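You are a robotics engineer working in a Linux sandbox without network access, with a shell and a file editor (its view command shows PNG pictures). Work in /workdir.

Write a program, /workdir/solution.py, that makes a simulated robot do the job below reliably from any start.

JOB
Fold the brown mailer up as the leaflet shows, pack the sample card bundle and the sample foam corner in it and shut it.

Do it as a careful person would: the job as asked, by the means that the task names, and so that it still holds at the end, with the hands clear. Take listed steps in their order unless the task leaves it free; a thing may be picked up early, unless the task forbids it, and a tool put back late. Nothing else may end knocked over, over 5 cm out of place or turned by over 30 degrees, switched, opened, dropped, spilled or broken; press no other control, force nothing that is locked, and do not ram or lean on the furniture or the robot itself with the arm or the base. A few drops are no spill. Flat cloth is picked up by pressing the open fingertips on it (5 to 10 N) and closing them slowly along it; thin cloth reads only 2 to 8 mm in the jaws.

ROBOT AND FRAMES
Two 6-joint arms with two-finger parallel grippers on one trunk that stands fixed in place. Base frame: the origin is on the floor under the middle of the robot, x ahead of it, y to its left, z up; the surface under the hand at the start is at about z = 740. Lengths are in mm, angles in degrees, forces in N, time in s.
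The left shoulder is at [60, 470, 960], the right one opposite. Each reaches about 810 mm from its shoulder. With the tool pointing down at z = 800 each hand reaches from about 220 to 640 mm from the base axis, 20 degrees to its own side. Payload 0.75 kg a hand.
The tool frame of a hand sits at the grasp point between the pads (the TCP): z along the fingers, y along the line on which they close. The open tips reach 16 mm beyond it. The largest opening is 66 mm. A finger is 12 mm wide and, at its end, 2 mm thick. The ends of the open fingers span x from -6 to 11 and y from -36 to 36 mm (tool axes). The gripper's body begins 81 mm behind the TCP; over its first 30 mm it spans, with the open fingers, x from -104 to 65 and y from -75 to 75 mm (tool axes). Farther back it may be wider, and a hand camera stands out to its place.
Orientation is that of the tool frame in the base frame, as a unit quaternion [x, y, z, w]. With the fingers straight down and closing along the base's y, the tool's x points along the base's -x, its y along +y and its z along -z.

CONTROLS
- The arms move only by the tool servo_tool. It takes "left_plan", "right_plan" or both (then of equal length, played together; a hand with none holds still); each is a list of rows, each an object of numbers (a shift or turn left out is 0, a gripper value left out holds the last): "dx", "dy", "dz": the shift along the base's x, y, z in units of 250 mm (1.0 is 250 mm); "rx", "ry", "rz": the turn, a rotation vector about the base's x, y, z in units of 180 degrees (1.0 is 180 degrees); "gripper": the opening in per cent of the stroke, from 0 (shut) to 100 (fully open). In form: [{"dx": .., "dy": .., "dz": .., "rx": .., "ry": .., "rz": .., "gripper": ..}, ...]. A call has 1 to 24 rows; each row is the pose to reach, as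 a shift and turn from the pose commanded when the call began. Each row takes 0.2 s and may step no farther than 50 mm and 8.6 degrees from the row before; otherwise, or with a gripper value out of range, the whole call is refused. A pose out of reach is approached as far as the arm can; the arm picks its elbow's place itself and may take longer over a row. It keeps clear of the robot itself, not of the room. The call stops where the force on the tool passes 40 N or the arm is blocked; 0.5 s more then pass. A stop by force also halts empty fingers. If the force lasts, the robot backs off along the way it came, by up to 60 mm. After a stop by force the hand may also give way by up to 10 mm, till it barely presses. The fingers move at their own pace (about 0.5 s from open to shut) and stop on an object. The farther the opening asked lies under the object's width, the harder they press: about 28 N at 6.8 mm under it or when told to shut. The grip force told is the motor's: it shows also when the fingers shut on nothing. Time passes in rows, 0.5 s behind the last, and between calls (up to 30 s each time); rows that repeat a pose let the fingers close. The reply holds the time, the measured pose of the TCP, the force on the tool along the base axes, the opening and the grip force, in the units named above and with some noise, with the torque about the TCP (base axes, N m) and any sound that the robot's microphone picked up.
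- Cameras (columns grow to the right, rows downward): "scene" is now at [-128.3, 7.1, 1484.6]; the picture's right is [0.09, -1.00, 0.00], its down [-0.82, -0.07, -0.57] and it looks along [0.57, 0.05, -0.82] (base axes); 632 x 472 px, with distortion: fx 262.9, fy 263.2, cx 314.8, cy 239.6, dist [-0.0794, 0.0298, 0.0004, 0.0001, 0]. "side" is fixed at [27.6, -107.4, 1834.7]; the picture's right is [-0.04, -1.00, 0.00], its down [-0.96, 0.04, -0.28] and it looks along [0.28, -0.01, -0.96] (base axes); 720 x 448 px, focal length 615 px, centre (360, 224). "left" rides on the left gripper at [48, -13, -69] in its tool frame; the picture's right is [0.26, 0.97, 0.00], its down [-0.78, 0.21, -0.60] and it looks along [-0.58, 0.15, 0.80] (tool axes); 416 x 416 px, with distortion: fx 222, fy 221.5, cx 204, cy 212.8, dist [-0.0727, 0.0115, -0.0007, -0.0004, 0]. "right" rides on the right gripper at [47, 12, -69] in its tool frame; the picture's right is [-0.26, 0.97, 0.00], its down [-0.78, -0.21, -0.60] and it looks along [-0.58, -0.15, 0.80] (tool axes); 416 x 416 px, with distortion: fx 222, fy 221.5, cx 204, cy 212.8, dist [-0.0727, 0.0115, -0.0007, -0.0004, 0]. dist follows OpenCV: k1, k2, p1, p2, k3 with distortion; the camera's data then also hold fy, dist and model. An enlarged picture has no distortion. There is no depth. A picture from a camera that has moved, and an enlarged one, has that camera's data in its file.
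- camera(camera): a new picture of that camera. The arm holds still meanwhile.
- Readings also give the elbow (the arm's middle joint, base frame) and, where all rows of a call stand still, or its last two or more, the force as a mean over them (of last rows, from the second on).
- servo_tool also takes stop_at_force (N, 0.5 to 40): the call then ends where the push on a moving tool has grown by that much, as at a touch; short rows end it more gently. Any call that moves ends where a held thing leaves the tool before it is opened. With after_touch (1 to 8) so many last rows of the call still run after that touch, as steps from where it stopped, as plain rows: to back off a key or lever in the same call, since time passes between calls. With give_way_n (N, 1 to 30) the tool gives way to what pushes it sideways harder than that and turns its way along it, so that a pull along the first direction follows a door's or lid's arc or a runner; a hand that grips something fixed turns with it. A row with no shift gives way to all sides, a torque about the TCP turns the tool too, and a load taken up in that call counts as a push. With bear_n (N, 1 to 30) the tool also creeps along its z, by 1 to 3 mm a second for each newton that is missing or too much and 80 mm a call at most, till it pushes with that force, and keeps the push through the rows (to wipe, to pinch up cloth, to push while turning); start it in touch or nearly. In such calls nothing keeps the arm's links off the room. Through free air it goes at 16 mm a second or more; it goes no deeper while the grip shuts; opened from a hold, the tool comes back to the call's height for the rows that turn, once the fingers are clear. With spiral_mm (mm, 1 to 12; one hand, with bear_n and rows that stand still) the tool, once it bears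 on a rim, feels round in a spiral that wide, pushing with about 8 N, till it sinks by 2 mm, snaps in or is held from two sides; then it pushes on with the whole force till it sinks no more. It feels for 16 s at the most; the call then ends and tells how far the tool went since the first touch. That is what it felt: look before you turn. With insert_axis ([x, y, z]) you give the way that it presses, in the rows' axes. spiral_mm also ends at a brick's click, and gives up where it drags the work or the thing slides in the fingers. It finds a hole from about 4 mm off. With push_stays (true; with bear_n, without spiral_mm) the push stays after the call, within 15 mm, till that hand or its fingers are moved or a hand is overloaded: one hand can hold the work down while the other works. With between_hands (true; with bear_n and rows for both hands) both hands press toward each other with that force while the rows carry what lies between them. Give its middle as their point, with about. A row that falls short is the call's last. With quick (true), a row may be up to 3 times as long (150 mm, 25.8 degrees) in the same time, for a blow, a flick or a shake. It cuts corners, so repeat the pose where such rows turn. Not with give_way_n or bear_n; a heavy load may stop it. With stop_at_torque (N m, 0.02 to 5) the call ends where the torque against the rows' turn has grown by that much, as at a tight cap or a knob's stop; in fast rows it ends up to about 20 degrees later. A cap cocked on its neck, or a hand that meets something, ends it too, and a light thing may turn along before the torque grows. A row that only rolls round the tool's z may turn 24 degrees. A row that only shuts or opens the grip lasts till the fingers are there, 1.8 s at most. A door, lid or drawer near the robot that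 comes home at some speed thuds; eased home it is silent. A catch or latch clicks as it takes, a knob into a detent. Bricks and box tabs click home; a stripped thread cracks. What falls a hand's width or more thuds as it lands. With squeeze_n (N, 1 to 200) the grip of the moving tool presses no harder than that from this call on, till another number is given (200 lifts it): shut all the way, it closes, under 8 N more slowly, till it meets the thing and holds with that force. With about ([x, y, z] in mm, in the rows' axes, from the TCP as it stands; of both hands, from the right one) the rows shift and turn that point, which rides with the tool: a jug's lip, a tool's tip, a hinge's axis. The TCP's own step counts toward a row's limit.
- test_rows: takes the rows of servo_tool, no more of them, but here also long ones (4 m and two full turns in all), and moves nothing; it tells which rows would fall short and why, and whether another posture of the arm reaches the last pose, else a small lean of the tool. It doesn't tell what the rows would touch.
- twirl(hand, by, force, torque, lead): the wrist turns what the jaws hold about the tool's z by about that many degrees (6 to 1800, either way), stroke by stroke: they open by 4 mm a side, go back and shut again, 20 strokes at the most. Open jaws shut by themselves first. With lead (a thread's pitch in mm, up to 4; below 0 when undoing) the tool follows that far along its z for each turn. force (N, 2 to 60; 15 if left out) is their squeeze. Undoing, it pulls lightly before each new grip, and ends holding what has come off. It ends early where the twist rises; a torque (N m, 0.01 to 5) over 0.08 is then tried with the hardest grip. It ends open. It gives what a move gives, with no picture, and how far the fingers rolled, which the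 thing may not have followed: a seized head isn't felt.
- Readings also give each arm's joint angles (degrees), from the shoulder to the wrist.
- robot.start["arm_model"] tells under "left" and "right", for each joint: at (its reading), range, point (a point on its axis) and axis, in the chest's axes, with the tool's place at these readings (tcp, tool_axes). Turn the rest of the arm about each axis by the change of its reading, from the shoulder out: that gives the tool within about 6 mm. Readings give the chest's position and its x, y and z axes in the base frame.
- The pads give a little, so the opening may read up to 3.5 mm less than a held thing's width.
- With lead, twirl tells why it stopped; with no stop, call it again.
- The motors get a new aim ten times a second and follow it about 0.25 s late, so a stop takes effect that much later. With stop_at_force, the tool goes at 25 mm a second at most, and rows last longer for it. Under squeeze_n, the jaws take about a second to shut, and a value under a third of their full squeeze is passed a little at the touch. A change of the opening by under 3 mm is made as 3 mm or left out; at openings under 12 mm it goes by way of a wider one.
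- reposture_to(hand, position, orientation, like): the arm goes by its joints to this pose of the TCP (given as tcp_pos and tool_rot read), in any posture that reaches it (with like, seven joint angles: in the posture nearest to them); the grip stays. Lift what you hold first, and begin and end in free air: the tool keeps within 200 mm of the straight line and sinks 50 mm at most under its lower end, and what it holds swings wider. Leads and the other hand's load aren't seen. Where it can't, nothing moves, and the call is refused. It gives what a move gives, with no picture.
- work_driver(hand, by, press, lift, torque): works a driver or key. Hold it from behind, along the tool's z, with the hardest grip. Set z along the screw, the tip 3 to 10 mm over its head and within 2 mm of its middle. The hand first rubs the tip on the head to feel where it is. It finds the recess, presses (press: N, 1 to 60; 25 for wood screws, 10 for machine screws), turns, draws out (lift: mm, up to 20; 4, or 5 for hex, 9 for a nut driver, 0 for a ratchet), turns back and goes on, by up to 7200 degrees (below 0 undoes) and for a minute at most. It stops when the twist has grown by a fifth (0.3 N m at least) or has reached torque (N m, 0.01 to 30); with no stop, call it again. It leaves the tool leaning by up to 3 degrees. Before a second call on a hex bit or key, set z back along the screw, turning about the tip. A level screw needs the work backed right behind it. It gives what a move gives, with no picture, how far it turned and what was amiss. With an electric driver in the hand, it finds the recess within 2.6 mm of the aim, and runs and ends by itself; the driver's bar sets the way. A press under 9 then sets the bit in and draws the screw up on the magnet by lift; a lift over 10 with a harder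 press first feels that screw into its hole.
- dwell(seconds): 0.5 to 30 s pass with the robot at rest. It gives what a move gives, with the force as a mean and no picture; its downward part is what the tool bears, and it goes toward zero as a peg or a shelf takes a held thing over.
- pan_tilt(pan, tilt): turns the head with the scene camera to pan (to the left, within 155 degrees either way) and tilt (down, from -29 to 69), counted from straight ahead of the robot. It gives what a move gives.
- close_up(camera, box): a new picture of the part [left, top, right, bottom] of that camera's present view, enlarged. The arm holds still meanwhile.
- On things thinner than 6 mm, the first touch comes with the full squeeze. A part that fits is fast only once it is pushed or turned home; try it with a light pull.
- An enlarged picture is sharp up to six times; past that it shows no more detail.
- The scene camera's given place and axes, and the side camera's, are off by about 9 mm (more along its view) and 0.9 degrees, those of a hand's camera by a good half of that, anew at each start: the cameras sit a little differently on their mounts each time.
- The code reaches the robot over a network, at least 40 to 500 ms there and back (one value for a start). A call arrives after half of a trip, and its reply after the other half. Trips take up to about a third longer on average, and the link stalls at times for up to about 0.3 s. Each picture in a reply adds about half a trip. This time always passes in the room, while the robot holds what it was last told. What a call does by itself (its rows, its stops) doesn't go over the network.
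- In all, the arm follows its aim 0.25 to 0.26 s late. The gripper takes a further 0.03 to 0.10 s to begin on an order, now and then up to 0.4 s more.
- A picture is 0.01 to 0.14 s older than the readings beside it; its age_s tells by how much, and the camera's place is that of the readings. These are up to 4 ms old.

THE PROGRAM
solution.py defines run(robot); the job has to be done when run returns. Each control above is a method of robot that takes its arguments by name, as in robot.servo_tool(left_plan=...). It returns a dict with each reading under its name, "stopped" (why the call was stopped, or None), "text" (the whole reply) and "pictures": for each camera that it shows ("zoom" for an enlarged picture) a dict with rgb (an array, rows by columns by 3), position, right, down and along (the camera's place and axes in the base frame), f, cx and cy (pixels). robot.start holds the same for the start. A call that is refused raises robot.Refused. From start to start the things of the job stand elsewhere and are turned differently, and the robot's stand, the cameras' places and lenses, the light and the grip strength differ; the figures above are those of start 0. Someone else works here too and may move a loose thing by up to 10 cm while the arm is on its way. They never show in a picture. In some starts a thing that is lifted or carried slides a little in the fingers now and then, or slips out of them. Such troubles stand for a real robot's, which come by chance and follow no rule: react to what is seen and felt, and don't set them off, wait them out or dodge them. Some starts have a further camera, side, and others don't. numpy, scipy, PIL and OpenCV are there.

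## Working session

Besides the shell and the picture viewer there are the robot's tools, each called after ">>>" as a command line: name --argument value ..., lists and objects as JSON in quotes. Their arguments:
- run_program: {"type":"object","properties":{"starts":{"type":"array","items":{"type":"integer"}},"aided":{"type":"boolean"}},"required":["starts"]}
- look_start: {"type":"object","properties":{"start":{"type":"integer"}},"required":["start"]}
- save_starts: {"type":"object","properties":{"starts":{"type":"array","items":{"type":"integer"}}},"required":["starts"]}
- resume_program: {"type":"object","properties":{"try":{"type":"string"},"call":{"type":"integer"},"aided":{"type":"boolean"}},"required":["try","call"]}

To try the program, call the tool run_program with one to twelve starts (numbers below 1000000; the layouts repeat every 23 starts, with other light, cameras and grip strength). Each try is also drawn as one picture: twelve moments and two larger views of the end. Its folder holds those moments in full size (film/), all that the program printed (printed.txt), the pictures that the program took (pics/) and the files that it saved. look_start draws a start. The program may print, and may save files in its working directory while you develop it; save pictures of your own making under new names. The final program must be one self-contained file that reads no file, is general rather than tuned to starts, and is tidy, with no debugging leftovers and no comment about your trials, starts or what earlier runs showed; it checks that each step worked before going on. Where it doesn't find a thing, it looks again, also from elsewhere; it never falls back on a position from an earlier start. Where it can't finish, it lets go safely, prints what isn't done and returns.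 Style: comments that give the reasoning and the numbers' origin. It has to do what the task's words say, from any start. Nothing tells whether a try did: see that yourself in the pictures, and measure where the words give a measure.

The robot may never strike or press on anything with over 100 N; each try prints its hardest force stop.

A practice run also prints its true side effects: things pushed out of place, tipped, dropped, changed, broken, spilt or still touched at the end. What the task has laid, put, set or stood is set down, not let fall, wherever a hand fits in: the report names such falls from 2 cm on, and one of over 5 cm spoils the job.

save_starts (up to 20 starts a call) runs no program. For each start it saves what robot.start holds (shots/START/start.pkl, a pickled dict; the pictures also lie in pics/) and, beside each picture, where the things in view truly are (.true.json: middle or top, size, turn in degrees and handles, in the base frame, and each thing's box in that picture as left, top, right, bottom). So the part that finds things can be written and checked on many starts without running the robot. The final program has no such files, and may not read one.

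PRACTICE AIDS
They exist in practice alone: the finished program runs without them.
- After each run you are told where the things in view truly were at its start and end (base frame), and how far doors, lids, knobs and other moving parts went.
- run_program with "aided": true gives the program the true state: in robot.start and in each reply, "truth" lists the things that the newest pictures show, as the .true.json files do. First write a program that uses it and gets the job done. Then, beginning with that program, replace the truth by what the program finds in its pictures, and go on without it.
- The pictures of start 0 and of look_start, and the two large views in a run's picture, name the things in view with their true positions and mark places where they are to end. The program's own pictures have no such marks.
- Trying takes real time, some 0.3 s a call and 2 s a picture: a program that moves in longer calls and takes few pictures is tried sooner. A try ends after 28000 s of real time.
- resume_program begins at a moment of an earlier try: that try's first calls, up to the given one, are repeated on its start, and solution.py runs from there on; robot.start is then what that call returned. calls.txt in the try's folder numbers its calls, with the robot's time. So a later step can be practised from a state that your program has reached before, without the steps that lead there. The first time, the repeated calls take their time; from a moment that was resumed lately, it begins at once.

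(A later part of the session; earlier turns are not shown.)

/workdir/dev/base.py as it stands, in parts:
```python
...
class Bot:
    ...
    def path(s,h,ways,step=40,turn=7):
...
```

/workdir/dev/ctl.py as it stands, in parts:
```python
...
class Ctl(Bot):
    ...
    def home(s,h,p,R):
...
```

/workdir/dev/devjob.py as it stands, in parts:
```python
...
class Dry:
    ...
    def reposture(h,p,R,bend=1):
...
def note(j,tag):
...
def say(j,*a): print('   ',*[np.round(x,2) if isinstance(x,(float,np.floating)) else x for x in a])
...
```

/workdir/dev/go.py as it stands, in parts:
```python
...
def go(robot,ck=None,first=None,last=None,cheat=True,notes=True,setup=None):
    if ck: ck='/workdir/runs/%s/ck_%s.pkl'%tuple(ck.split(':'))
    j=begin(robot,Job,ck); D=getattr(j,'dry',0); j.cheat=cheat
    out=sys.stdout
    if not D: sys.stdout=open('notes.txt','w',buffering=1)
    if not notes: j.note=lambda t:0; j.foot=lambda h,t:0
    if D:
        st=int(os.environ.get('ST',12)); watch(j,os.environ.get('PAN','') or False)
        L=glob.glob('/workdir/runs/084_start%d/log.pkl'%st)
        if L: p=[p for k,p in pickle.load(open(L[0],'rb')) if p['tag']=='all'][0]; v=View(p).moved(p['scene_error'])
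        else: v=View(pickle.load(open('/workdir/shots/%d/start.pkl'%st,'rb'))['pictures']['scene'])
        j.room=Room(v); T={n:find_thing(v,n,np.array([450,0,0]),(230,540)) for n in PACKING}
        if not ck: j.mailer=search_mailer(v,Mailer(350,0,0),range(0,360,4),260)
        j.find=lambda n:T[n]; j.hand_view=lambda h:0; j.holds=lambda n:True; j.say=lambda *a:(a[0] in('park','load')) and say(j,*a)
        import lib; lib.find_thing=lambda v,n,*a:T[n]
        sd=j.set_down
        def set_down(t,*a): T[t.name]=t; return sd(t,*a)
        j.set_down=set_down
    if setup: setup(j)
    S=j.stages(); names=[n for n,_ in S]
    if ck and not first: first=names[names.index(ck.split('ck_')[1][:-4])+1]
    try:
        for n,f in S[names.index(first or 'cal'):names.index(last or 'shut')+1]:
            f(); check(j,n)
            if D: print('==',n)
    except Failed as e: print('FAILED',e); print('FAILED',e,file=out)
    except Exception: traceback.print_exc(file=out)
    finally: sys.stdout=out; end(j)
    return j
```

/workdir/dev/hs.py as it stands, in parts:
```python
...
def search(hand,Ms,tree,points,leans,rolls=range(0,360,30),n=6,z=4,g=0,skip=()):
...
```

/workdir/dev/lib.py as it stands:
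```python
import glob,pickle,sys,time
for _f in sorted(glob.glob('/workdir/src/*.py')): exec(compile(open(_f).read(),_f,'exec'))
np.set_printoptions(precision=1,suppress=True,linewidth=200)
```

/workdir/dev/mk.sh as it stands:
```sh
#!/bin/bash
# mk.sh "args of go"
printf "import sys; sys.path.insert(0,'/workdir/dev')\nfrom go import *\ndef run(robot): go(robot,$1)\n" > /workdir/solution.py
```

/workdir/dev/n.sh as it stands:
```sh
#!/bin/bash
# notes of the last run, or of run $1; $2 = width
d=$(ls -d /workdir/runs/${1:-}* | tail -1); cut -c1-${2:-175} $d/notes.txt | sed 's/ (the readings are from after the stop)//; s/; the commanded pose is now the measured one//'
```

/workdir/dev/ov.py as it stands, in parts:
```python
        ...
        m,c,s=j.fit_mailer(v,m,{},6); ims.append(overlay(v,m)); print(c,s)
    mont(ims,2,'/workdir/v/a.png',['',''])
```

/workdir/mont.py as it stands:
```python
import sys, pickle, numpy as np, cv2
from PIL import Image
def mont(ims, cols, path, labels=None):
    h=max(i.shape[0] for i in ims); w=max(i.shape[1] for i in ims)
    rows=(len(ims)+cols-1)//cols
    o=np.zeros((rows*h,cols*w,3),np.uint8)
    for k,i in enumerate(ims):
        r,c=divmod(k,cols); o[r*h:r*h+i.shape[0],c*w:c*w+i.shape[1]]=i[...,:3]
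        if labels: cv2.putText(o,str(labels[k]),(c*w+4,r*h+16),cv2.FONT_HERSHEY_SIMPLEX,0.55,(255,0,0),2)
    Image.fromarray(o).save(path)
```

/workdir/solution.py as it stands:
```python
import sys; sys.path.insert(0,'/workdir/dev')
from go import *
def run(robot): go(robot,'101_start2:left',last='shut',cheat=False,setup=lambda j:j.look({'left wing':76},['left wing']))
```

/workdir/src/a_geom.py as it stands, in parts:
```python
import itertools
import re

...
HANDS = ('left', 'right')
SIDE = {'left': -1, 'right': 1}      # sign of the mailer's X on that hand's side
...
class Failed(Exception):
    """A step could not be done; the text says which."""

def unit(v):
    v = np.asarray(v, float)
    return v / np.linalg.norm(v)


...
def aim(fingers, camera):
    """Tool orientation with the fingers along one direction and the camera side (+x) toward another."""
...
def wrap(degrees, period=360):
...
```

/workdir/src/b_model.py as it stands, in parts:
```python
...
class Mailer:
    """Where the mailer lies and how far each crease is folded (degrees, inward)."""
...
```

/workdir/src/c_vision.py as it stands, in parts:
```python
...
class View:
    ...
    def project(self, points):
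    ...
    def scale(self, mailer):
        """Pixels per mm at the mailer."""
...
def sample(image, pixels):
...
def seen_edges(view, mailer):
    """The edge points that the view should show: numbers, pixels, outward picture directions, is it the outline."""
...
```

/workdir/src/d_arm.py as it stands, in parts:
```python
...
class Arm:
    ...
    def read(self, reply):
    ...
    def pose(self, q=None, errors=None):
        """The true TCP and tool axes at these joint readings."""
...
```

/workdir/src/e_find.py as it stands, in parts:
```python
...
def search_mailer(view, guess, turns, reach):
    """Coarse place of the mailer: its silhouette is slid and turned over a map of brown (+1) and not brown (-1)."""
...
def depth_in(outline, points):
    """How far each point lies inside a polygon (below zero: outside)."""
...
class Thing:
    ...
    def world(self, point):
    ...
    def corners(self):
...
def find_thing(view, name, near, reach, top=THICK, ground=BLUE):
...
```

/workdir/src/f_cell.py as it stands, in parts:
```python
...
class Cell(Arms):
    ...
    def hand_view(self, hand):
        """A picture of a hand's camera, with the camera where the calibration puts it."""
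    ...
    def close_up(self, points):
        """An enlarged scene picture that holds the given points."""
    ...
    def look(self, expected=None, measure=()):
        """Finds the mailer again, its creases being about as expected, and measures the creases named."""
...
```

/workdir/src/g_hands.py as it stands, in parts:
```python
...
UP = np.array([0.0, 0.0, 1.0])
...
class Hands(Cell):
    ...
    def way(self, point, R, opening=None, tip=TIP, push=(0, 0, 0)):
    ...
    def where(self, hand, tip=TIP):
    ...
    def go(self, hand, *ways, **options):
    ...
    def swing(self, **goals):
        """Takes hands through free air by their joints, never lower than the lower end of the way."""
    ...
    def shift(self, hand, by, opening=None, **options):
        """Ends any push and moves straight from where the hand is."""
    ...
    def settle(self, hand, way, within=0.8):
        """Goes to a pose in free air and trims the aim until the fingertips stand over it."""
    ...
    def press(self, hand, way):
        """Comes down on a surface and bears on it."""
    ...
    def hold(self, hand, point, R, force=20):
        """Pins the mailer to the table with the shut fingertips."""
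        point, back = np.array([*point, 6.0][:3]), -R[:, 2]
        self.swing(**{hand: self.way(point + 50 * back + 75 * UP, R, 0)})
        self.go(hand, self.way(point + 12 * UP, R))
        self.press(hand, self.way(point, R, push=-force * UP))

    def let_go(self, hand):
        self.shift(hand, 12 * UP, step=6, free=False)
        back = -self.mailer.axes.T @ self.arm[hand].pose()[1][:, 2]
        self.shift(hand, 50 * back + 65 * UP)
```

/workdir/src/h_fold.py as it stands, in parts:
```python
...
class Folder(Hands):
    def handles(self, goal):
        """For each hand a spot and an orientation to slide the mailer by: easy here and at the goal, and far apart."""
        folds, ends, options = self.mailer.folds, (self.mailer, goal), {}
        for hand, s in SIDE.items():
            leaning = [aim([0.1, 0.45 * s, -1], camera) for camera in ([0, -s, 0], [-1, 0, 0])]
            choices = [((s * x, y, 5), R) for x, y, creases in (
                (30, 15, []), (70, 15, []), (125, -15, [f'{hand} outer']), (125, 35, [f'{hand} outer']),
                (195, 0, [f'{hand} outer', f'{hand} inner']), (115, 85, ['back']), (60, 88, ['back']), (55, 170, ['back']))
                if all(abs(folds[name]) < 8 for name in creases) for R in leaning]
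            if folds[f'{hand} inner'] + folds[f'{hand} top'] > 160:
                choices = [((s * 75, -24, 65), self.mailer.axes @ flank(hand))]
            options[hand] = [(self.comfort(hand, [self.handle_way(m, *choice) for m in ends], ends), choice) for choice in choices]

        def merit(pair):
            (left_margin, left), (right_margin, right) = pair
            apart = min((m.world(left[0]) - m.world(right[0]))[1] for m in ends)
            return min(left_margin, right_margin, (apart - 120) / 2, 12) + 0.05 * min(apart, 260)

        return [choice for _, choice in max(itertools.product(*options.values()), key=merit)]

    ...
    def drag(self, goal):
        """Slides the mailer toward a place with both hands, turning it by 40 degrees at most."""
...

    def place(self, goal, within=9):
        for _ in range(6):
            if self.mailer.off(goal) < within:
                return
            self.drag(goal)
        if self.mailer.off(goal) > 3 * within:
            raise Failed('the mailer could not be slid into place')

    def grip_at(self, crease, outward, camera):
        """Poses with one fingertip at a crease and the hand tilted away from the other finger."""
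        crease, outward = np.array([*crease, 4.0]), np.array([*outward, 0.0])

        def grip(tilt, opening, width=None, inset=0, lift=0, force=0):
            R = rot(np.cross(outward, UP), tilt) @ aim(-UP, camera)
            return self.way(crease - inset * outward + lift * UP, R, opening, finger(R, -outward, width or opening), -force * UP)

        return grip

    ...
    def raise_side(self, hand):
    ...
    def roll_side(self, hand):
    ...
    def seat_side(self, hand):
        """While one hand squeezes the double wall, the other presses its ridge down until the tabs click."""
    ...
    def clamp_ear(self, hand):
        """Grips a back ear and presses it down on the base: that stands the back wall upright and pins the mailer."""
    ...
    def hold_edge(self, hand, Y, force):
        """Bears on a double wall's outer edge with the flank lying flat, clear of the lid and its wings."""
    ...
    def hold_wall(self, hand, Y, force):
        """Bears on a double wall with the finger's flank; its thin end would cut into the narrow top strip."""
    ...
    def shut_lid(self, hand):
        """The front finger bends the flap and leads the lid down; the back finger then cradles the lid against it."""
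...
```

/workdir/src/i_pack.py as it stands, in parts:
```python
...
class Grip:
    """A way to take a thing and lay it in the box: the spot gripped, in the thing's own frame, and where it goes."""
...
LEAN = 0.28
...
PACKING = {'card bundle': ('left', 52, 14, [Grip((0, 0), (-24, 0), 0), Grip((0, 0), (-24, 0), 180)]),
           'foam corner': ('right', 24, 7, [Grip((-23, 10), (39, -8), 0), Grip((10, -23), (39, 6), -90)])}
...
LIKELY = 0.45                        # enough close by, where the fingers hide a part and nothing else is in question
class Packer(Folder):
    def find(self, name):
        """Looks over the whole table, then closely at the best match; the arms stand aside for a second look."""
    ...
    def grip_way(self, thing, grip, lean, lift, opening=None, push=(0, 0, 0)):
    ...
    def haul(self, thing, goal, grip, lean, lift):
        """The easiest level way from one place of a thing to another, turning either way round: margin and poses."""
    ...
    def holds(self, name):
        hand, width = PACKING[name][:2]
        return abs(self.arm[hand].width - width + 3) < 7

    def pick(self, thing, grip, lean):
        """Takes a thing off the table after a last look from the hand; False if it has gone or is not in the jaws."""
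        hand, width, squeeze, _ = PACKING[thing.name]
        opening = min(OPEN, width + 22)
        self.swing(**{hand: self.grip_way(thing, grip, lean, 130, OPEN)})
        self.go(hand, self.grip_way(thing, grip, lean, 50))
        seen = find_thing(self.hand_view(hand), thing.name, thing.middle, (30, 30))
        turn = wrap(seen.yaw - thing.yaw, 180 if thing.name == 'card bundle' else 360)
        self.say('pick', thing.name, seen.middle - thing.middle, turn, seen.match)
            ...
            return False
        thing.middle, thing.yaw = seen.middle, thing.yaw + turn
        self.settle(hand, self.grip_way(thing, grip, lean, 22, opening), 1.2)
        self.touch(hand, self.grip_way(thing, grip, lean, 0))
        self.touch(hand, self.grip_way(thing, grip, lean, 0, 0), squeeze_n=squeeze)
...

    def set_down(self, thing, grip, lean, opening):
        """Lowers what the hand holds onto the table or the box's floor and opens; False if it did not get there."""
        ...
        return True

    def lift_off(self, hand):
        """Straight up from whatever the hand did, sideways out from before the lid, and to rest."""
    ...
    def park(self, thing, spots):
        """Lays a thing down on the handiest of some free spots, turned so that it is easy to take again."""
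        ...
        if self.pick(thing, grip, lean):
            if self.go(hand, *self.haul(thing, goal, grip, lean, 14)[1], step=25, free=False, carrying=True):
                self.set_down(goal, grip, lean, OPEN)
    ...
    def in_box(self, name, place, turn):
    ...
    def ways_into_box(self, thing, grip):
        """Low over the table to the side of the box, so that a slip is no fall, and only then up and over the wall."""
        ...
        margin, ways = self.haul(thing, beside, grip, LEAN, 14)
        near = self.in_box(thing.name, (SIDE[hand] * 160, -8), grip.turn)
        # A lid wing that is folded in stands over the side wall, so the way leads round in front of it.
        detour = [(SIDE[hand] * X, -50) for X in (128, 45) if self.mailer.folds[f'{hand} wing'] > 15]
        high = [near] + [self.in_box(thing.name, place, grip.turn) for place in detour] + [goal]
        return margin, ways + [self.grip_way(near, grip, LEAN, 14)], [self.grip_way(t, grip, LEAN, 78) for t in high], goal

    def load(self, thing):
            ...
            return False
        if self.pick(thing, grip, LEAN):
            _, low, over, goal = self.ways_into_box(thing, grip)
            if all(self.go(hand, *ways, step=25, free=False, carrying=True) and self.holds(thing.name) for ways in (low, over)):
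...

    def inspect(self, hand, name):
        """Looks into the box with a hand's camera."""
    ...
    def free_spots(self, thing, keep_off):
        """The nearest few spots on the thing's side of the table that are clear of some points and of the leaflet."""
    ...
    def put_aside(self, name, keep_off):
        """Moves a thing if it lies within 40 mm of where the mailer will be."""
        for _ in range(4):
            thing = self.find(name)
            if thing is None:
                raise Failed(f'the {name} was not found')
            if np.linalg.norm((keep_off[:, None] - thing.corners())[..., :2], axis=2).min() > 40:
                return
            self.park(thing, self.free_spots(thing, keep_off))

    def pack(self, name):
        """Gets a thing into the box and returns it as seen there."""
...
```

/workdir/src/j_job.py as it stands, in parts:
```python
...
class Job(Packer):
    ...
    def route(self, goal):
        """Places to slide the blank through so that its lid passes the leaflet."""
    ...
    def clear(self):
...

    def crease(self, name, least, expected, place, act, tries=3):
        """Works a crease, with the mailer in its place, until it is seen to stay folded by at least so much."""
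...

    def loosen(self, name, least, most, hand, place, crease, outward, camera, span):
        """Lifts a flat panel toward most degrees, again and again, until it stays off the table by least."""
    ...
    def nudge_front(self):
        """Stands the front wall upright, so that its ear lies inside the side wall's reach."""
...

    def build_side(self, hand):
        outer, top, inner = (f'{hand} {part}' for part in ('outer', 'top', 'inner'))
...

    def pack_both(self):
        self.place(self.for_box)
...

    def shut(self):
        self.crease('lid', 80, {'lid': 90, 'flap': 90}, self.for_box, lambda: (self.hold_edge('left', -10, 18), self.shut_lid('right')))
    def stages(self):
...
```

```bash
cd /workdir; python3 - <<'E'
def sub(p,old,new):
    s=open(p).read(); assert s.count(old)==1,(p,old,s.count(old)); open(p,'w').write(s.replace(old,new))
def span(p,a,b,new):
    s=open(p).read(); i=s.index(a); k=s.index(b,i) if b else len(s); open(p,'w').write(s[:i]+new+s[k:])
sub('src/a_geom.py','''def unit(v):''','''class Moved(Failed):
    """The mailer is not where the hands went for it."""


def unit(v):''')
sub('src/g_hands.py','''        self.press(hand, self.way(point, R, push=-force * UP))
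''','''        self.press(hand, self.way(point, R, push=-force * UP))
        self.confirm()

    def confirm(self):
        """Someone may have moved the mailer while a hand was on its way; once it is pinned, nobody can."""
        before = self.mailer
        self.mailer = search_mailer(self.close_up(before.world([[x, y, 0] for x in (-260, 260) for y in (-130, 300)])),
                                    before, range(-24, 25, 4), 120)
        self.say('confirm', self.mailer.off(before)) if self.mailer.off(before) > 9 else 0
        if self.mailer.off(before) > 18:
            raise Moved('the mailer keeps being moved')
        self.mailer = before
''')
p='src/i_pack.py'
sub(p,"return abs(self.arm[hand].width - width + 3) < 7","return 0.4 * width < self.arm[hand].width < width + 5")
span(p,"        self.swing(**{hand: self.grip_way(thing, grip, lean, 130, OPEN)})","        thing.middle, thing.yaw = seen",
'''        above = Grip((0, 0), grip.place, grip.turn)      # from over its middle, no finger hides the thing
        self.swing(**{hand: self.grip_way(thing, above, lean, 130, OPEN)})
        self.go(hand, self.grip_way(thing, above, lean, 60))
        seen = find_thing(self.hand_view(hand), thing.name, thing.middle, (30, 30))
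        turn = wrap(seen.yaw - thing.yaw, 180 if thing.name == 'card bundle' else 360)
        self.say('pick', thing.name, seen.middle - thing.middle, turn, seen.match)
        if seen.match < LIKELY or np.linalg.norm(seen.middle - thing.middle) > 20 or abs(turn) > 15:
            return False
''')
sub(p,"        self.settle(hand, self.grip_way(thing, grip, lean, 22, opening), 1.2)\n","        self.go(hand, self.grip_way(thing, grip, lean, 40))\n        self.settle(hand, self.grip_way(thing, grip, lean, 22, opening), 1.2)\n")
span(p,"    def set_down(self","    def lift_off",'''    def carry(self, name, ways, step=25):
        """Takes a thing along; False if it has left the jaws or has met something. A little sliding does no harm."""
        hand = PACKING[name][0]
        for _ in range(3):
            arrived = self.go(hand, *ways, step=step, free=False, carrying=True)
            if arrived or not self.holds(name) or 'left the tool' not in self.reply['stopped']:
                return arrived and self.holds(name)
            ways = ways[np.argmin([np.linalg.norm(way.p - self.arm[hand].pose()[0]) for way in ways]):]
        return False

    def set_down(self, thing, grip, lean, opening):
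        """Lowers what the hand holds onto the table or the box's floor and opens; False if it did not get there."""
        hand = PACKING[thing.name][0]
        self.carry(thing.name, [self.grip_way(thing, grip, lean, 2, push=-2 * UP)], 9)
        self.say('down', self.arm[hand].width, self.where(hand))
        if self.where(hand)[2] > 14:
            return False
        self.shift(hand, 0 * UP, opening, free=False)
        self.shift(hand, 25 * UP, free=False, step=9, squeeze_n=200)
        return True

''')
sub(p,"if self.go(hand, *self.haul(thing, goal, grip, lean, 14)[1], step=25, free=False, carrying=True):","if self.carry(thing.name, self.haul(thing, goal, grip, lean, 14)[1]):")
span(p,"        if self.pick(thing, grip, LEAN):\n            _, low","    def inspect",'''        if self.pick(thing, grip, LEAN) and self.carry(thing.name, self.ways_into_box(thing, grip)[1]):
            self.look()
            _, low, high, goal = self.ways_into_box(thing, grip)
            if self.carry(thing.name, low[-1:] + high):
                self.note('over')
                if self.set_down(goal, grip, LEAN, width + 8):
                    self.shift(hand, 75 * UP, step=20)
                    return True
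            if self.holds(thing.name):
                # Something is in the way: back to the table, so that nothing falls.
                self.shift(hand, max(90 - self.where(hand)[2], 0) * UP, free=False)
                self.carry(thing.name, high[-2::-1] + low[:-3:-1])
        self.lift_off(hand)
        return False

''')
sub(p,'''        near = self.in_box(thing.name, (SIDE[hand] * 160, -8), grip.turn)
''','''        near = self.in_box(thing.name, (SIDE[hand] * 160, -8), grip.turn)
''')
sub(p,"        return margin, ways + [self.grip_way(near, grip, LEAN, 14)], [self.grip_way(t, grip, LEAN, 78) for t in high], goal",
      "        return margin, ways, [self.grip_way(near, grip, LEAN, 14)] + [self.grip_way(t, grip, LEAN, 78) for t in high], goal")
sub(p,"self.carry(thing.name, high[-2::-1] + low[:-3:-1])","self.carry(thing.name, high[-2::-1] + low[-1:])")
sub(p,'''            self.park(thing, self.free_spots(thing, keep_off))
''','''            self.park(thing, self.free_spots(thing, keep_off))
        raise Failed(f'the {name} could not be put out of the way')
''')
sub(p,"        for _ in range(4):\n            thing = self.find(name)","        for _ in range(6):\n            thing = self.find(name)")
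p='src/h_fold.py'
sub(p,"(70, 15, []),","(70, 15, [f'{hand} front ear', f'{hand} back ear']),")
span(p,"    def place(self","    def grip_at",'''    def place(self, goal, within=12):
        """Slides the mailer until it is near a place; a pull that left it short is made so much longer the next time."""
        target = goal
        for _ in range(6):
            if self.mailer.off(goal) < within:
                return
            if self.mailer.off(goal) < 20 and self.mailer.off(target) < 20:
                target = Mailer(goal.x + (target.x - self.mailer.x) / 2, goal.y + (target.y - self.mailer.y) / 2, goal.yaw)
            self.drag(target)
        if self.mailer.off(goal) > 2 * within:
            raise Failed('the mailer could not be slid into place')

''')
p='src/j_job.py'
span(p,"    def crease(self","    def loosen",'''    def attempt(self, act):
        """Does a step, anew if the mailer was moved meanwhile, and takes the hands away."""
        for _ in range(3):
            try:
                act()
                return self.clear()
            except Moved:
                self.clear()
                self.look()
        raise Failed('the mailer does not stay where it is put')

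    def crease(self, name, least, expected, place, act, tries=3):
        """Works a crease, with the mailer in its place, until it is seen to stay folded by at least so much."""
        while self.mailer.folds[name] < least:
            if tries == 0:
                raise Failed(f'the {name} panel does not stay folded')
            tries -= 1
            self.attempt(lambda: (self.place(place), act()))
            self.look(expected, [name])

''')
span(p,"    def build_side(self","    def pack_both",'''    def build_right(self):
        self.clamp_ear('left')
        self.nudge_front()
        self.roll_side('right')
        self.shift('left', 0 * UP, 30)
        self.shift('left', [0, -25, 110])

    def build_left(self):
        self.hold('right', (46, 2), aim([-0.22, 0.28, -1], [0, 1, 0]), 24)
        if self.mailer.folds['left outer'] < 20:
            self.raise_side('left')
        self.roll_side('left')
        self.shift('right', [4, 0, 14], step=6, free=False)
        self.shift('right', [25, -15, 75])
        self.shift('right', [60, -40, 20])

    def build_side(self, hand, roll):
        outer, top, inner = (f'{hand} {part}' for part in ('outer', 'top', 'inner'))
        upright = dict.fromkeys((outer, top, inner, 'front', 'back', f'{hand} front ear', f'{hand} back ear'), 90)

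        def act():
            # Under a wall that has sprung back there is no room for a finger to slide the mailer by.
            self.place(self.for_front, 12 if self.mailer.folds[top] < 20 else 40)
            roll()
            self.seat_side(hand)
            self.shift(hand, 0 * UP, OPEN)
            self.shift(hand, [0, -20, 90])

        for _ in range(3):
            back = self.mailer.folds['back']
            self.attempt(act)
            self.look(upright, [outer, f'{hand} wing'])
            if self.mailer.folds[outer] > 78:
                # The tabs have caught; a push on the middle of the wall takes them right home.
                self.attempt(lambda: self.hold_wall(hand, -10, 24))
                return self.look(upright)
            self.look({top: 39, inner: 71, 'back': back}, [outer, 'back'])
        raise Failed(f'the {hand} wall is not locked')

    def build_right_side(self):
        def act():
            self.hold('left', (-12, 0), aim([0.22, 0, -1], [1, -0.2, 0]), 22)
            self.raise_side('right')

        self.crease('right outer', 20, {'right outer': 34}, self.for_front, act)
        self.look({}, ['back'])
        self.build_side('right', self.build_right)

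''')
span(p,"    def shut(self)",None,'''    def is_shut(self):
        """Shut, the top is one evenly lit plane, and nothing brown stands out beyond the box's outline."""
        view = self.look({'lid': 90, 'flap': 90})
        top = np.stack(np.broadcast_arrays(np.arange(-70, 71, 2), np.arange(-46, 47, 4)[:, None], 66), -1)
        rows = np.percentile(sample(view.bright, view.project(self.mailer.world(top))), 80, axis=1)      # passes over the print
        _, pixels, across, outline = seen_edges(view, self.mailer)
        around = sample(view.brown, (pixels + 9 * view.scale(self.mailer) * across)[outline, None])
        self.say('shut?', rows.min() / rows.max(), (around > 0.08).mean())
        return rows.min() > 0.85 * rows.max() and (around > 0.08).mean() < 0.06

    def shut(self):
        for _ in range(3):
            self.attempt(lambda: (self.place(self.for_box), self.hold_edge('left', -10, 18), self.shut_lid('right')))
            if self.is_shut():
                return
            self.look({'lid': 45, 'flap': 70}, ['lid', 'flap'])
            self.mailer.folds['lid'] = min(self.mailer.folds['lid'], 50)
        raise Failed('the lid is not shut')

    def steps(self):
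        return [('cal', 'finding the mailer', self.prepare),
                ('space', 'making room', self.make_space),
                ('back', 'raising the back wall', self.raise_back_wall),
                ('front', 'raising the front wall', self.raise_front_wall),
                ('ears', 'folding the ears in', self.fold_ears),
                ('right', 'locking the right wall', self.build_right_side),
                ('left', 'locking the left wall', lambda: self.build_side('left', self.build_left)),
                ('packed', 'packing the card bundle and the foam corner', self.pack_both),
                ('wings', 'folding the wings and the flap in', self.crease_lid),
                ('shut', 'shutting the lid', self.shut)]

    def back_off(self):
        """Lets go without dropping anything and takes the hands up and away, as far as that can be done."""
        for hand in HANDS:
            with contextlib.suppress(Failed, self.robot.Refused):
                if self.mailer:
                    self.shift(hand, 0 * UP, OPEN, free=False, squeeze_n=200)
                    self.shift(hand, max(130 - self.where(hand)[2], 0) * UP, free=False, step=15)
                self.reposture(hand, REST[hand], DOWN)


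def run(robot):
    job = Job(robot)
    steps = job.steps()
    for number, (_, _, step) in enumerate(steps):
        try:
            step()
        except (Failed, robot.Refused) as reason:
            job.back_off()
            print(f'Stopped: {reason}. Not done:', ', '.join(title for _, title, _ in steps[number:]) + '.')
            return
    print('The mailer is folded, packed and shut.')
''')
sub('src/a_geom.py','import itertools\n','import contextlib\nimport itertools\n')
sub('dev/go.py',"S=j.stages();","S=[(n,f) for n,_,f in j.steps()];")
sub('dev/go.py',"except Failed as e: print('FAILED',e); print('FAILED',e,file=out)","except Failed as e: print('FAILED',e); print('FAILED',e,file=out); D or j.back_off()")
sub('dev/go.py',"j.find=lambda n:T[n];","j.confirm=lambda:0; j.is_shut=lambda:True; j.find=lambda n:T[n];")
sub('dev/go.py',"if D: print('==',n)","if D: print('==',n)\n            if n=='shut': print('DONE',file=out)")
E
cat > dev/build.py <<'E'
"""Concatenates src/*.py into one file without the dev-only calls."""
import glob,re,sys
s='\n'.join(open(f).read().strip('\n')+'\n\n' for f in sorted(glob.glob('/workdir/src/*.py')))
s=''.join(l for l in s.splitlines(True) if not re.match(r'\s*self\.(note|foot|say)\(',l))
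s=re.sub(r"\('(cal|space|back|front|ears|right|left|packed|wings|shut)', ('[a-z ]{10,}', )",r"(\2",s)
s=s.replace("(_, _, step)","(_, step)").replace("for _, title, _ in","for title, _ in")
s=re.sub(r'\n{4,}','\n\n\n',s).rstrip('\n')+'\n'
assert not re.search(r'self\.(note|foot|say)\(',s)
open(sys.argv[1] if len(sys.argv)>1 else '/workdir/solution.py','w').write(s); compile(s,'s','exec'); print(s.count('\n'),'lines')
E
python3 dev/build.py /tmp/sol.py; python3 -m pyflakes /tmp/sol.py 2>&1 | head; grep -n "def steps" -A12 /tmp/sol.py
dev/mk.sh "cheat=False"; for s in 0 9 3; do echo "-- $s"; ST=$s python3 dev/dry.py 2>&1 | cut -c1-170 | grep -v "^==" | tail -22; done
```

```text
1870 lines
python3.13: No module named pyflakes
1838:    def steps(self):
1839-        return [('finding the mailer', self.prepare),
1840-                ('making room', self.make_space),
1841-                ('raising the back wall', self.raise_back_wall),
1842-                ('raising the front wall', self.raise_front_wall),
1843-                ('folding the ears in', self.fold_ears),
1844-                ('locking the right wall', self.build_right_side),
1845-                ('locking the left wall', lambda: self.build_side('left', self.build_left)),
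1846-                ('packing the card bundle and the foam corner', self.pack_both),
1847-                ('folding the wings and the flap in', self.crease_lid),
1848-                ('shutting the lid', self.shut)]
1849-
1850-    def back_off(self):
-- 0
   ! seat_side:188 go:36 arms=8(rail/rail);
   ! seat_side:194 touch:40 arms=9(rail/rail);
   ! shift:65 go:36 arms=8(rail/rail);
   ! seat_side:207 go:36 arms=15(f-/d405);
   ! act:139 seat_side:208 l q5=0;
   ! roll_side:169 touch:40 arms=8(rail/rail);
   ! shift:65 go:36 arms=16(rail/rail);
   ! act:139 seat_side:187 r q5=0;
   ! seat_side:188 go:36 arms=8(rail/rail);
   ! seat_side:194 touch:40 arms=9(rail/rail);
   ! shift:65 go:36 arms=8(rail/rail);
   ! seat_side:207 go:36 arms=15(d405/f+);
   ! act:139 seat_side:208 r q5=1;
    load card bundle 8.32
    load foam corner 10.79
   ! pick:61 swing:58 r leaflet=0(d405);
   ! pick:62 go:36 r leaflet=-15(d405);
   ! pick:69 go:36 r leaflet=-5(d405);
   ! settle:77 go:36 r leaflet=-9(d405);
   ! pick:71 touch:40 r leaflet=-14(d405);
   ! carry:80 go:36 r leaflet=-12(d405);
DONE
-- 9
    park card bundle 10 [530. 320.   0.] 0.28
    park card bundle 10 [530. 320.   0.] 0.28
    park card bundle 10 [530. 320.   0.] 0.28
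    park card bundle 10 [530. 320.   0.] 0.28
    park card bundle 10 [530. 320.   0.] 0.28
    park card bundle 10 [530. 320.   0.] 0.28
FAILED the card bundle could not be put out of the way
FAILED the card bundle could not be put out of the way
-- 3
   ! overfold_front:272 touch:40 arms=14(d405/d405);
   ! overfold_front:274 touch:40 arms=15(d405/d405);
   ! fold_front_ear:294 touch:40 arms=17(rail/d405);
   ! fold_front_ear:294 touch:40 r lim=6(j1);
   ! fold_front_ear:296 touch:40 r lim=8(j1);
   ! act:139 seat_side:187 arms=16(f+/rail); l q5=1;
   ! seat_side:188 go:36 arms=8(rail/rail);
   ! seat_side:194 touch:40 arms=9(rail/rail);
   ! shift:65 go:36 arms=8(rail/rail);
   ! seat_side:207 go:36 arms=15(f-/d405);
   ! act:139 seat_side:208 l q5=0;
   ! roll_side:169 touch:40 arms=8(rail/rail);
   ! shift:65 go:36 arms=16(rail/rail);
   ! act:139 seat_side:187 r q5=0;
   ! seat_side:188 go:36 arms=8(rail/rail);
   ! seat_side:194 touch:40 arms=9(rail/rail);
   ! shift:65 go:36 arms=8(rail/rail);
   ! seat_side:207 go:36 arms=15(d405/f+);
   ! act:139 seat_side:208 r q5=1;
    load card bundle 8.32
    load foam corner 13.09
DONE
```

```bash
cd /workdir; cat > dev/t42.py <<'E'
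from go import *
import io,contextlib
os.makedirs('/tmp/dry',exist_ok=True); os.chdir('/tmp/dry')
import go as G
G.watch=lambda *a:0
for st in eval(sys.argv[1]):
    os.environ['ST']=str(st); b=io.StringIO()
    def setup(j):
        j.drag=lambda g:setattr(j,'mailer',g)
        j.pick=lambda *a:True; j.carry=lambda *a:True; j.lift_off=lambda h:0; j.shift=lambda *a,**k:0; j.where=lambda h:np.zeros(3)
        j.m0=j.mailer
    with contextlib.redirect_stdout(b): j=go(Dry(),last='space',setup=setup)
    print(st,'m %.0f %.0f %.0f'%(j.m0.x,j.m0.y,j.m0.yaw),'back %d %d front %d %d box %d'%(j.for_back.x,j.for_back.y,j.for_front.x,j.for_front.y,j.for_box.x),' | '.join(l.strip() for l in b.getvalue().split('\n') if 'park' in l or 'FAIL' in l or 'Error' in l)[:200])
E
python3 dev/t42.py "range(0,12)" > /tmp/a.txt & python3 dev/t42.py "range(12,23)" > /tmp/b.txt; wait; cat /tmp/a.txt /tmp/b.txt
```

```text
0 m 278 -92 -112 back 338 112 front 395 10 box 345 park card bundle 10 [370. 400.   0.] 0.28
1 m 302 68 -96 back 338 112 front 395 10 box 345 park card bundle 10 [370. 440.   0.] 0.28 | park foam corner 10 [ 370. -360.    0.] 0.28
2 m 262 -20 -72 back 338 112 front 395 10 box 345 park card bundle 7.25 [370. 440.   0.] -0.3
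3 m 370 12 -52 back 338 112 front 395 10 box 345 park card bundle 10 [410. 440.   0.] 0.28
4 m 374 116 -80 back 338 112 front 395 10 box 345 park card bundle 1.13 [450. 440.   0.] -0.3 | park foam corner 8 [ 330. -320.    0.] -0.3
5 m 346 -40 -76 back 338 112 front 395 10 box 345 park card bundle 10 [410. 440.   0.] 0.28
6 m 322 20 -56 back 338 112 front 395 10 box 345 park card bundle 10 [370. 440.   0.] 0.28 | park foam corner 10 [ 410. -320.    0.] 0.28
7 m 342 28 -92 back 338 112 front 395 10 box 345 park card bundle 10 [410. 440.   0.] 0.28 | park foam corner 10 [ 410. -360.    0.] 0.28
8 m 294 -32 -72 back 338 112 front 395 10 box 345 park card bundle 10 [370. 440.   0.] 0.28
9 m 322 -36 -164 back 338 72 front 395 -10 box 345 park card bundle 10 [530. 320.   0.] 0.28 | park card bundle 10 [530. 320.   0.] 0.28 | park card bundle 10 [530. 320.   0.] 0.28 | park card bundle 10 [530. 320.   0.] 0.28 | park card bundle 10 [530
10 m 302 -44 -60 back 338 112 front 395 10 box 345 park card bundle 10 [370. 400.   0.] 0.28
11 m 246 -16 -100 back 338 112 front 395 10 box 345 park card bundle 10 [370. 440.   0.] 0.28 | park foam corner 10 [ 370. -360.    0.] 0.28
12 m 386 140 -88 back 338 112 front 395 10 box 345 park foam corner 10 [ 410. -360.    0.] 0.28
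13 m 262 -68 -80 back 338 112 front 395 10 box 345 park card bundle 10 [370. 400.   0.] 0.28
14 m 370 -136 -120 back 338 112 front 395 10 box 345 park card bundle 10 [370. 400.   0.] 0.28
15 m 334 -44 -112 back 338 112 front 395 10 box 345 park card bundle 10 [370. 400.   0.] 0.28
16 m 338 -8 -80 back 338 112 front 395 10 box 345 park card bundle 10 [370. 440.   0.] 0.28
17 m 254 92 -112 back 338 112 front 395 10 box 345 park card bundle 10 [370. 480.   0.] 0.28 | park foam corner 10 [ 370. -360.    0.] 0.28
18 m 338 -16 -124 back 338 112 front 395 10 box 345 park card bundle 10 [410. 440.   0.] 0.28
19 m 322 -120 -76 back 338 112 front 395 10 box 345 park card bundle 10 [370. 400.   0.] 0.28
20 m 314 76 -92 back 338 112 front 395 10 box 345 park foam corner 10 [ 410. -360.    0.] 0.28
21 m 258 -60 -112 back 338 112 front 395 10 box 345 park card bundle 10 [410. 400.   0.] 0.28 | park foam corner 8 [ 330. -360.    0.] -0.3
22 m 286 -72 -64 back 338 112 front 395 10 box 345 park card bundle 10 [370. 440.   0.] 0.28
```

```bash
cd /workdir; cat > dev/t43.py <<'E'
from go import *
os.makedirs('/tmp/dry',exist_ok=True); os.chdir('/tmp/dry')
import go as G
G.watch=lambda *a:0
os.environ['ST']='9'
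im=np.full((800,1300,3),255,np.uint8)
def P(p): return (int(650-p[1]),int(850-p[0]))
def setup(j):
    def pa(name,keep):
        t=j.find(name)
        for p in keep: cv2.circle(im,P(p),1,(150,100,0),-1)
        for o,c in ((j.room.table,(0,0,255)),(j.room.leaflet,(255,0,0))): cv2.polylines(im,[np.int32([P(p) for p in o])],True,c)
        for p in t.corners(): cv2.circle(im,P(p),3,(0,150,0),-1)
        for s in j.free_spots(t,keep): cv2.circle(im,P(s),52,(0,0,0)); print(name,s,np.linalg.norm(keep[:,:2]-s,axis=1).min(),depth_in(j.room.table,s))
    j.put_aside=pa; j.drag=lambda g:setattr(j,'mailer',g)
j=go(Dry(),last='space',setup=setup); print([(m.x,m.y,m.yaw) for m in j.route(j.for_back)])
sc=cv2.imread('/workdir/shots/9/pics/000_scene.png') if os.path.exists('/workdir/shots/9/pics/000_scene.png') else None
im=im[...,::-1].copy()
if sc is not None: im=np.hstack([im,cv2.resize(sc,None,fx=800/472,fy=800/472)])
cv2.imwrite('/workdir/v/a.png',cv2.resize(im,None,fx=0.6,fy=0.6,interpolation=cv2.INTER_AREA))
E
python3 dev/t43.py; ls shots/9 shots/9/pics
```

```text
== cal
card bundle [530. 320.] 66.6777330346913 [49.4]
card bundle [570. 320.] 63.96187710086438 [21.3]
card bundle [530. 360.] 102.15737222110384 [20.9]
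card bundle [490. 320.] 46.033954082925874 [23.6]
foam corner [ 290. -360.] 94.68452883127213 [149.]
foam corner [ 570. -360.] 132.77672028834652 [88.9]
foam corner [ 530. -360.] 117.62902379641682 [117.4]
foam corner [ 570. -400.] 170.62696524219263 [60.8]
== space
[(338, 72, -65)]
shots/9:
pics
start.pkl

shots/9/pics:
000_left.json
000_left.png
000_left.true.json
000_right.json
000_right.png
000_right.true.json
000_scene.json
000_scene.png
000_scene.true.json
000_side.json
000_side.png
000_side.true.json
```

View /workdir/v/a.png

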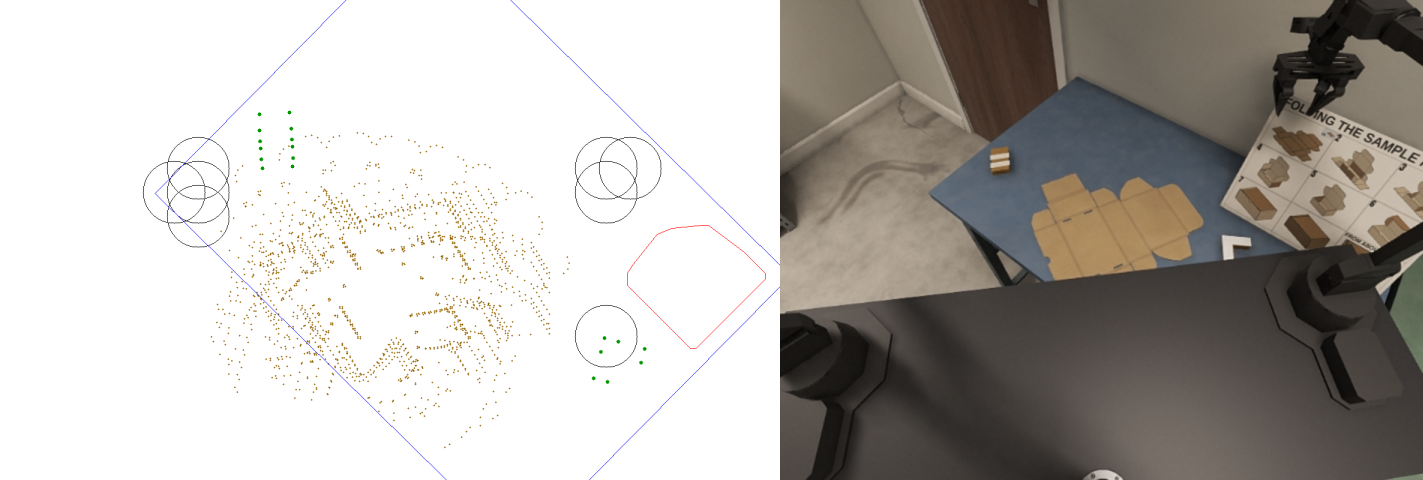

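```bash
cd /workdir; cat > dev/ed.py <<'E'
def sub(p,old,new):
    p='/workdir/'+p; s=open(p).read(); assert s.count(old)==1,(p,old,s.count(old)); open(p,'w').write(s.replace(old,new))
def span(p,a,b,new):
    p='/workdir/'+p; s=open(p).read(); i=s.index(a); k=s.index(b,i) if b else len(s); open(p,'w').write(s[:i]+new+s[k:])
A,B,C,D,E,F,G,H,I,J=['src/'+n+'.py' for n in 'a_geom b_model c_vision d_arm e_find f_cell g_hands h_fold i_pack j_job'.split()]
E
cd dev; python3 - <<'X'
from ed import *
sub(I,"        for _ in range(6):\n            thing = self.find(name)","        for gap in (40, 8, 8, 8, 8, 8):\n            thing = self.find(name)")
sub(I,"axis=2).min() > 40:","axis=2).min() > gap:")
sub(I,"within 40 mm of where the mailer will be.","within 40 mm of where the mailer will be; on a crowded table less must do.")
X
cd ..; dev/mk.sh "cheat=False"
```

```text
(no output)
```

>>> run_program --starts '[5]' --aided true

```text
start 5: the program ran to its end; ended at 496 s after 275 calls; force stops 1, the hardest at 46 N; side effects: none; picture: runs/103_start5/film.png
truly, at the start (base frame, mm): brown mailer middle [347.0, -48.0, 741.0], turned -77.0 degrees; sample card bundle middle [448.0, 329.0, 748.0], turned -13.0 degrees; brown mailer inside top [351.0, -47.0, 743.0], turned -77.0 degrees; sample foam corner middle [416.0, -348.0, 748.0], turned -65.0 degrees; brown mailer right wall top middle [382.0, -204.0, 741.0], turned to 0.0 degrees (shut 90.0, open 0.0); brown mailer right outer wall middle [375.0, -170.0, 741.0], turned to -0.0 degrees (shut 90.0, open 0.0); brown mailer right inner wall middle [390.0, -237.0, 741.0], turned to 0.0 degrees (shut 90.0, open 0.0); brown mailer right back ear middle [457.0, -141.0, 741.0], turned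 to 0.0 degrees (shut 90.0, open 0.0); brown mailer right front ear middle [288.0, -179.0, 741.0], turned to -0.0 degrees (shut 90.0, open 0.0); brown mailer left wall top middle [313.0, 108.0, 741.0], turned to 0.0 degrees (shut 90.0, open 0.0); brown mailer right lid wing middle [541.0, -112.0, 741.0], turned to 0.0 degrees (shut 90.0, open 0.0); brown mailer left inner wall middle [305.0, 142.0, 741.0], turned to 0.0 degrees (shut 90.0, open 0.0); brown mailer back wall middle [433.0, -29.0, 741.0], turned to -0.0 degrees (shut 90.0, open 0.0); brown mailer left outer wall middle [320.0, 74.0, 741.0], turned to -0.0 degrees (shut 90.0, open 0.0); brown mailer left back ear middle [407.0, 83.0, 741.0], turned to 0.0 degrees (shut 90.0, open 0.0); brown mailer front wall middle [262.0, -67.0, 741.0], turned to 0.0 degrees (shut 90.0, open 0.0)
truly, at the end (base frame, mm): brown mailer middle [377.0, 2.0, 741.0], turned -64.0 degrees; sample card bundle middle [405.0, 429.0, 748.0], turned -30.0 degrees; brown mailer inside top [381.0, 4.0, 743.0], turned -64.0 degrees; sample foam corner middle [416.0, -348.0, 748.0], turned -65.0 degrees; brown mailer left inner wall middle [292.0, 177.0, 742.0], turned to 0.1 degrees (shut 90.0, open 0.0); brown mailer left lid wing middle [444.0, 150.0, 838.0], turned to 20.3 degrees (shut 90.0, open 0.0); brown mailer left wall top middle [307.0, 146.0, 742.0], turned to -0.1 degrees (shut 90.0, open 0.0); brown mailer left back ear middle [395.0, 139.0, 765.0], turned to 0.3 degrees (shut 90.0, open 0.0); brown mailer right front ear middle [352.0, -138.0, 755.0], turned to 0.1 degrees (shut 90.0, open 0.0); brown mailer right inner wall middle [462.0, -172.0, 742.0], turned to -0.0 degrees (shut 90.0, open 0.0); brown mailer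 left outer wall middle [322.0, 115.0, 742.0], turned to 0.0 degrees (shut 90.0, open 0.0); brown mailer right wall top middle [447.0, -142.0, 742.0], turned to -0.0 degrees (shut 90.0, open 0.0); brown mailer right outer wall middle [432.0, -110.0, 742.0], turned to 0.0 degrees (shut 90.0, open 0.0); brown mailer left front ear middle [252.0, 69.0, 755.0], turned to 0.0 degrees (shut 90.0, open 0.0); brown mailer tuck flap middle [540.0, 82.0, 898.0], turned to 0.1 degrees (shut 90.0, open 0.0); brown mailer lid middle [495.0, 59.0, 833.0], turned to 2.5 degrees (shut 90.0, open 0.0)
truly, parts that move: brown mailer right wall top turns from 90 (shut) to 0 (open) degrees: 0 at the start, 0 to 0 on the way, -0 at the end; brown mailer right outer wall turns from 90 (shut) to 0 (open) degrees: -0 at the start, -0 to 0.6 on the way, 0 at the end; brown mailer right inner wall turns from 90 (shut) to 0 (open) degrees: 0 at the start, 0 to 0 on the way, -0 at the end; brown mailer right back ear turns from 90 (shut) to 0 (open) degrees: 0 at the start, -0.1 to 0 on the way, 0 at the end; brown mailer right front ear turns from 90 (shut) to 0 (open) degrees: -0 at the start, -0 to 0.1 on the way, 0.1 at the end; brown mailer left wall top turns from 90 (shut) to 0 (open) degrees: 0 at the start, -0.1 to 0 on the way, -0.1 at the end; brown mailer right lid wing turns from 90 (shut) to 0 (open) degrees: 0 at the start, -0.7 to 0 on the way, -0.7 at the end; brown mailer left inner wall turns from 90 (shut) to 0 (open) degrees: 0 at the start, 0 to 0.1 on the way, 0.1 at the end
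FAILED the mailer could not be slid into place
```

```bash
cd /workdir; dev/n.sh "" 190
```

```text
CK cal 49
    park card bundle 10 [410. 440.   0.] 0.28
    pick card bundle [ 2. 11.  0.] 0.5 0.67
    gripped 49.2 [-357.9  181.9    2.7]
    down 49.2 [-461.6  166.7    4.1]
#73 look 349 -48 -77 (+2 +0 +0 t0)  
CK space 73
    drag (-195, 0, 5) (30, 15, 5)
STOP 79 stopped in row 3 (left hand): the force on the tool passed its limit at 46 N
#89 look 358 89 -69 (+0 +0 +1 t0)  
    drag (-115, 85, 5) (30, 15, 5)
#102 look 351 102 -66 (+0 +0 +0 t0)  
    drag (-115, 85, 5) (115, 85, 5)
#115 look 344 107 -66 (-0 -0 +0 t0)  
    landed [ 4.5  1.4 -0.3] -1.65 [0.64, -0.8, 0.03] [ 1.6 -2.5 30.8]
    bitten 64.4 10.7 [ 3.6 -4.5 29.9]
    tilted 49.2 0.1 [ 3.3 -2.4 14.8]
#130 look 340 111 -66 (+0 -0 +0 t0) front=2/4 
    landed [-1.1  1.6 -0.6] -2.11 [0.59, -0.77, -0.06] [ 2.1 -1.2 27.4]
    bitten 64.4 11.0 [ 1.7 -1.2 28.4]
    tilted 59.1 12.4 [ 0.2  0.5 19.6]
#147 look 341 112 -66 (+1 -0 +0 t0) front=26/28 
    landed [ 2.3 -2.9 -0.3] -2.53 [-0.74, -0.46, 0.04] [ 0.8 -0.8 25.5]
    landed [ 0.8 -3.5 -0. ] -2.36 [-0.72, -0.49, 0.03] [ 0.1 -1.4 24.2]
    bitten 58.4 10.6 [ 2.5 -2.4 22.4]
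    tilted 50.2 13.1 [-0.7  0.9 19. ]
#167 look 339 112 -67 (+1 +0 +1 t0) lw=19/18 
  under l[-98,184,16] w40 F[-4,-1,4] r[76,-40,4] w0 F[-2,3,24] |  [338,112,-68,0] 
  hooked l[-87,123,117] w40 F[-2,3,-4] r[76,-40,4] w0 F[1,1,26] | back=44 lw=41 lid=8 [339,112,-68,1] 
  in l[-67,232,27] w0 F[-1,-2,1] r[77,-40,4] w0 F[0,2,24] | back=16 [340,111,-69,0] 
  70 l[-50,91,74] w0 F[-1,5,2] r[77,-42,4] w0 F[1,-1,28] | back=46 lid=52 [333,110,-65,0] 
  over l[-1,26,39] w0 F[-1,8,7] r[77,-43,4] w0 F[1,0,26] | back=124 lid=-12 [329,111,-63,0]  c[-265, 185, 8] yaw37 t0 f[454, -109, 8] yaw2 t0
#197 look 330 110 -63 (+1 +0 +0 t0) back=51/57 
CK back 197
    drag (-195, 0, 5) (30, 15, 5)
#209 look 374 16 -63 (+1 -0 +1 t0)  
    drag (-195, 0, 5) (30, 15, 5)
#221 look 378 7 -63 (+2 +0 +1 t0)  
    drag (-195, 0, 5) (30, 15, 5)
#233 look 379 4 -63 (+2 +1 +1 t0)  
    drag (-195, 0, 5) (30, 15, 5)
#245 look 379 4 -63 (+2 +1 +1 t0)  
    drag (-195, 0, 5) (30, 15, 5)
#257 look 379 3 -63 (+2 -0 +1 t0)  
    drag (-195, 0, 5) (30, 15, 5)
#269 look 379 3 -63 (+2 +1 +1 t0)  
FAILED the mailer could not be slid into place
```

```bash
cd /workdir; ls runs/103_start5/film; cat > /tmp/x.py <<'E'
import sys; sys.path.insert(0,'/workdir')
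from mont import *
import glob,cv2
fs=sorted(glob.glob('/workdir/runs/103_start5/film/*.png'))
ims=[cv2.imread(f)[...,::-1] for f in fs[-4:]]
mont([cv2.resize(i,None,fx=0.8,fy=0.8) for i in ims],2,'/workdir/v/a.png',[f[-12:] for f in fs[-4:]])
E
python3 /tmp/x.py; sed -n 74,90p runs/103_start5/calls.txt
```

```text
00_0s.png
01_32s.png
02_55s.png
03_86s.png
04_123s.png
05_148s.png
06_204s.png
07_256s.png
08_364s.png
09_439s.png
10_464s.png
11_496s.png
74 99.9 s servo_tool
75 101.2 s servo_tool
76 103.4 s servo_tool
77 105.7 s servo_tool
78 109.1 s servo_tool
79 110.2 s servo_tool
80 111.4 s servo_tool
81 113.1 s servo_tool
82 114.4 s servo_tool
83 120.0 s servo_tool
84 120.8 s servo_tool
85 121.7 s reposture_to
86 122.6 s reposture_to
87 122.8 s close_up
88 123.1 s camera
89 123.5 s close_up
90 129.6 s servo_tool
```

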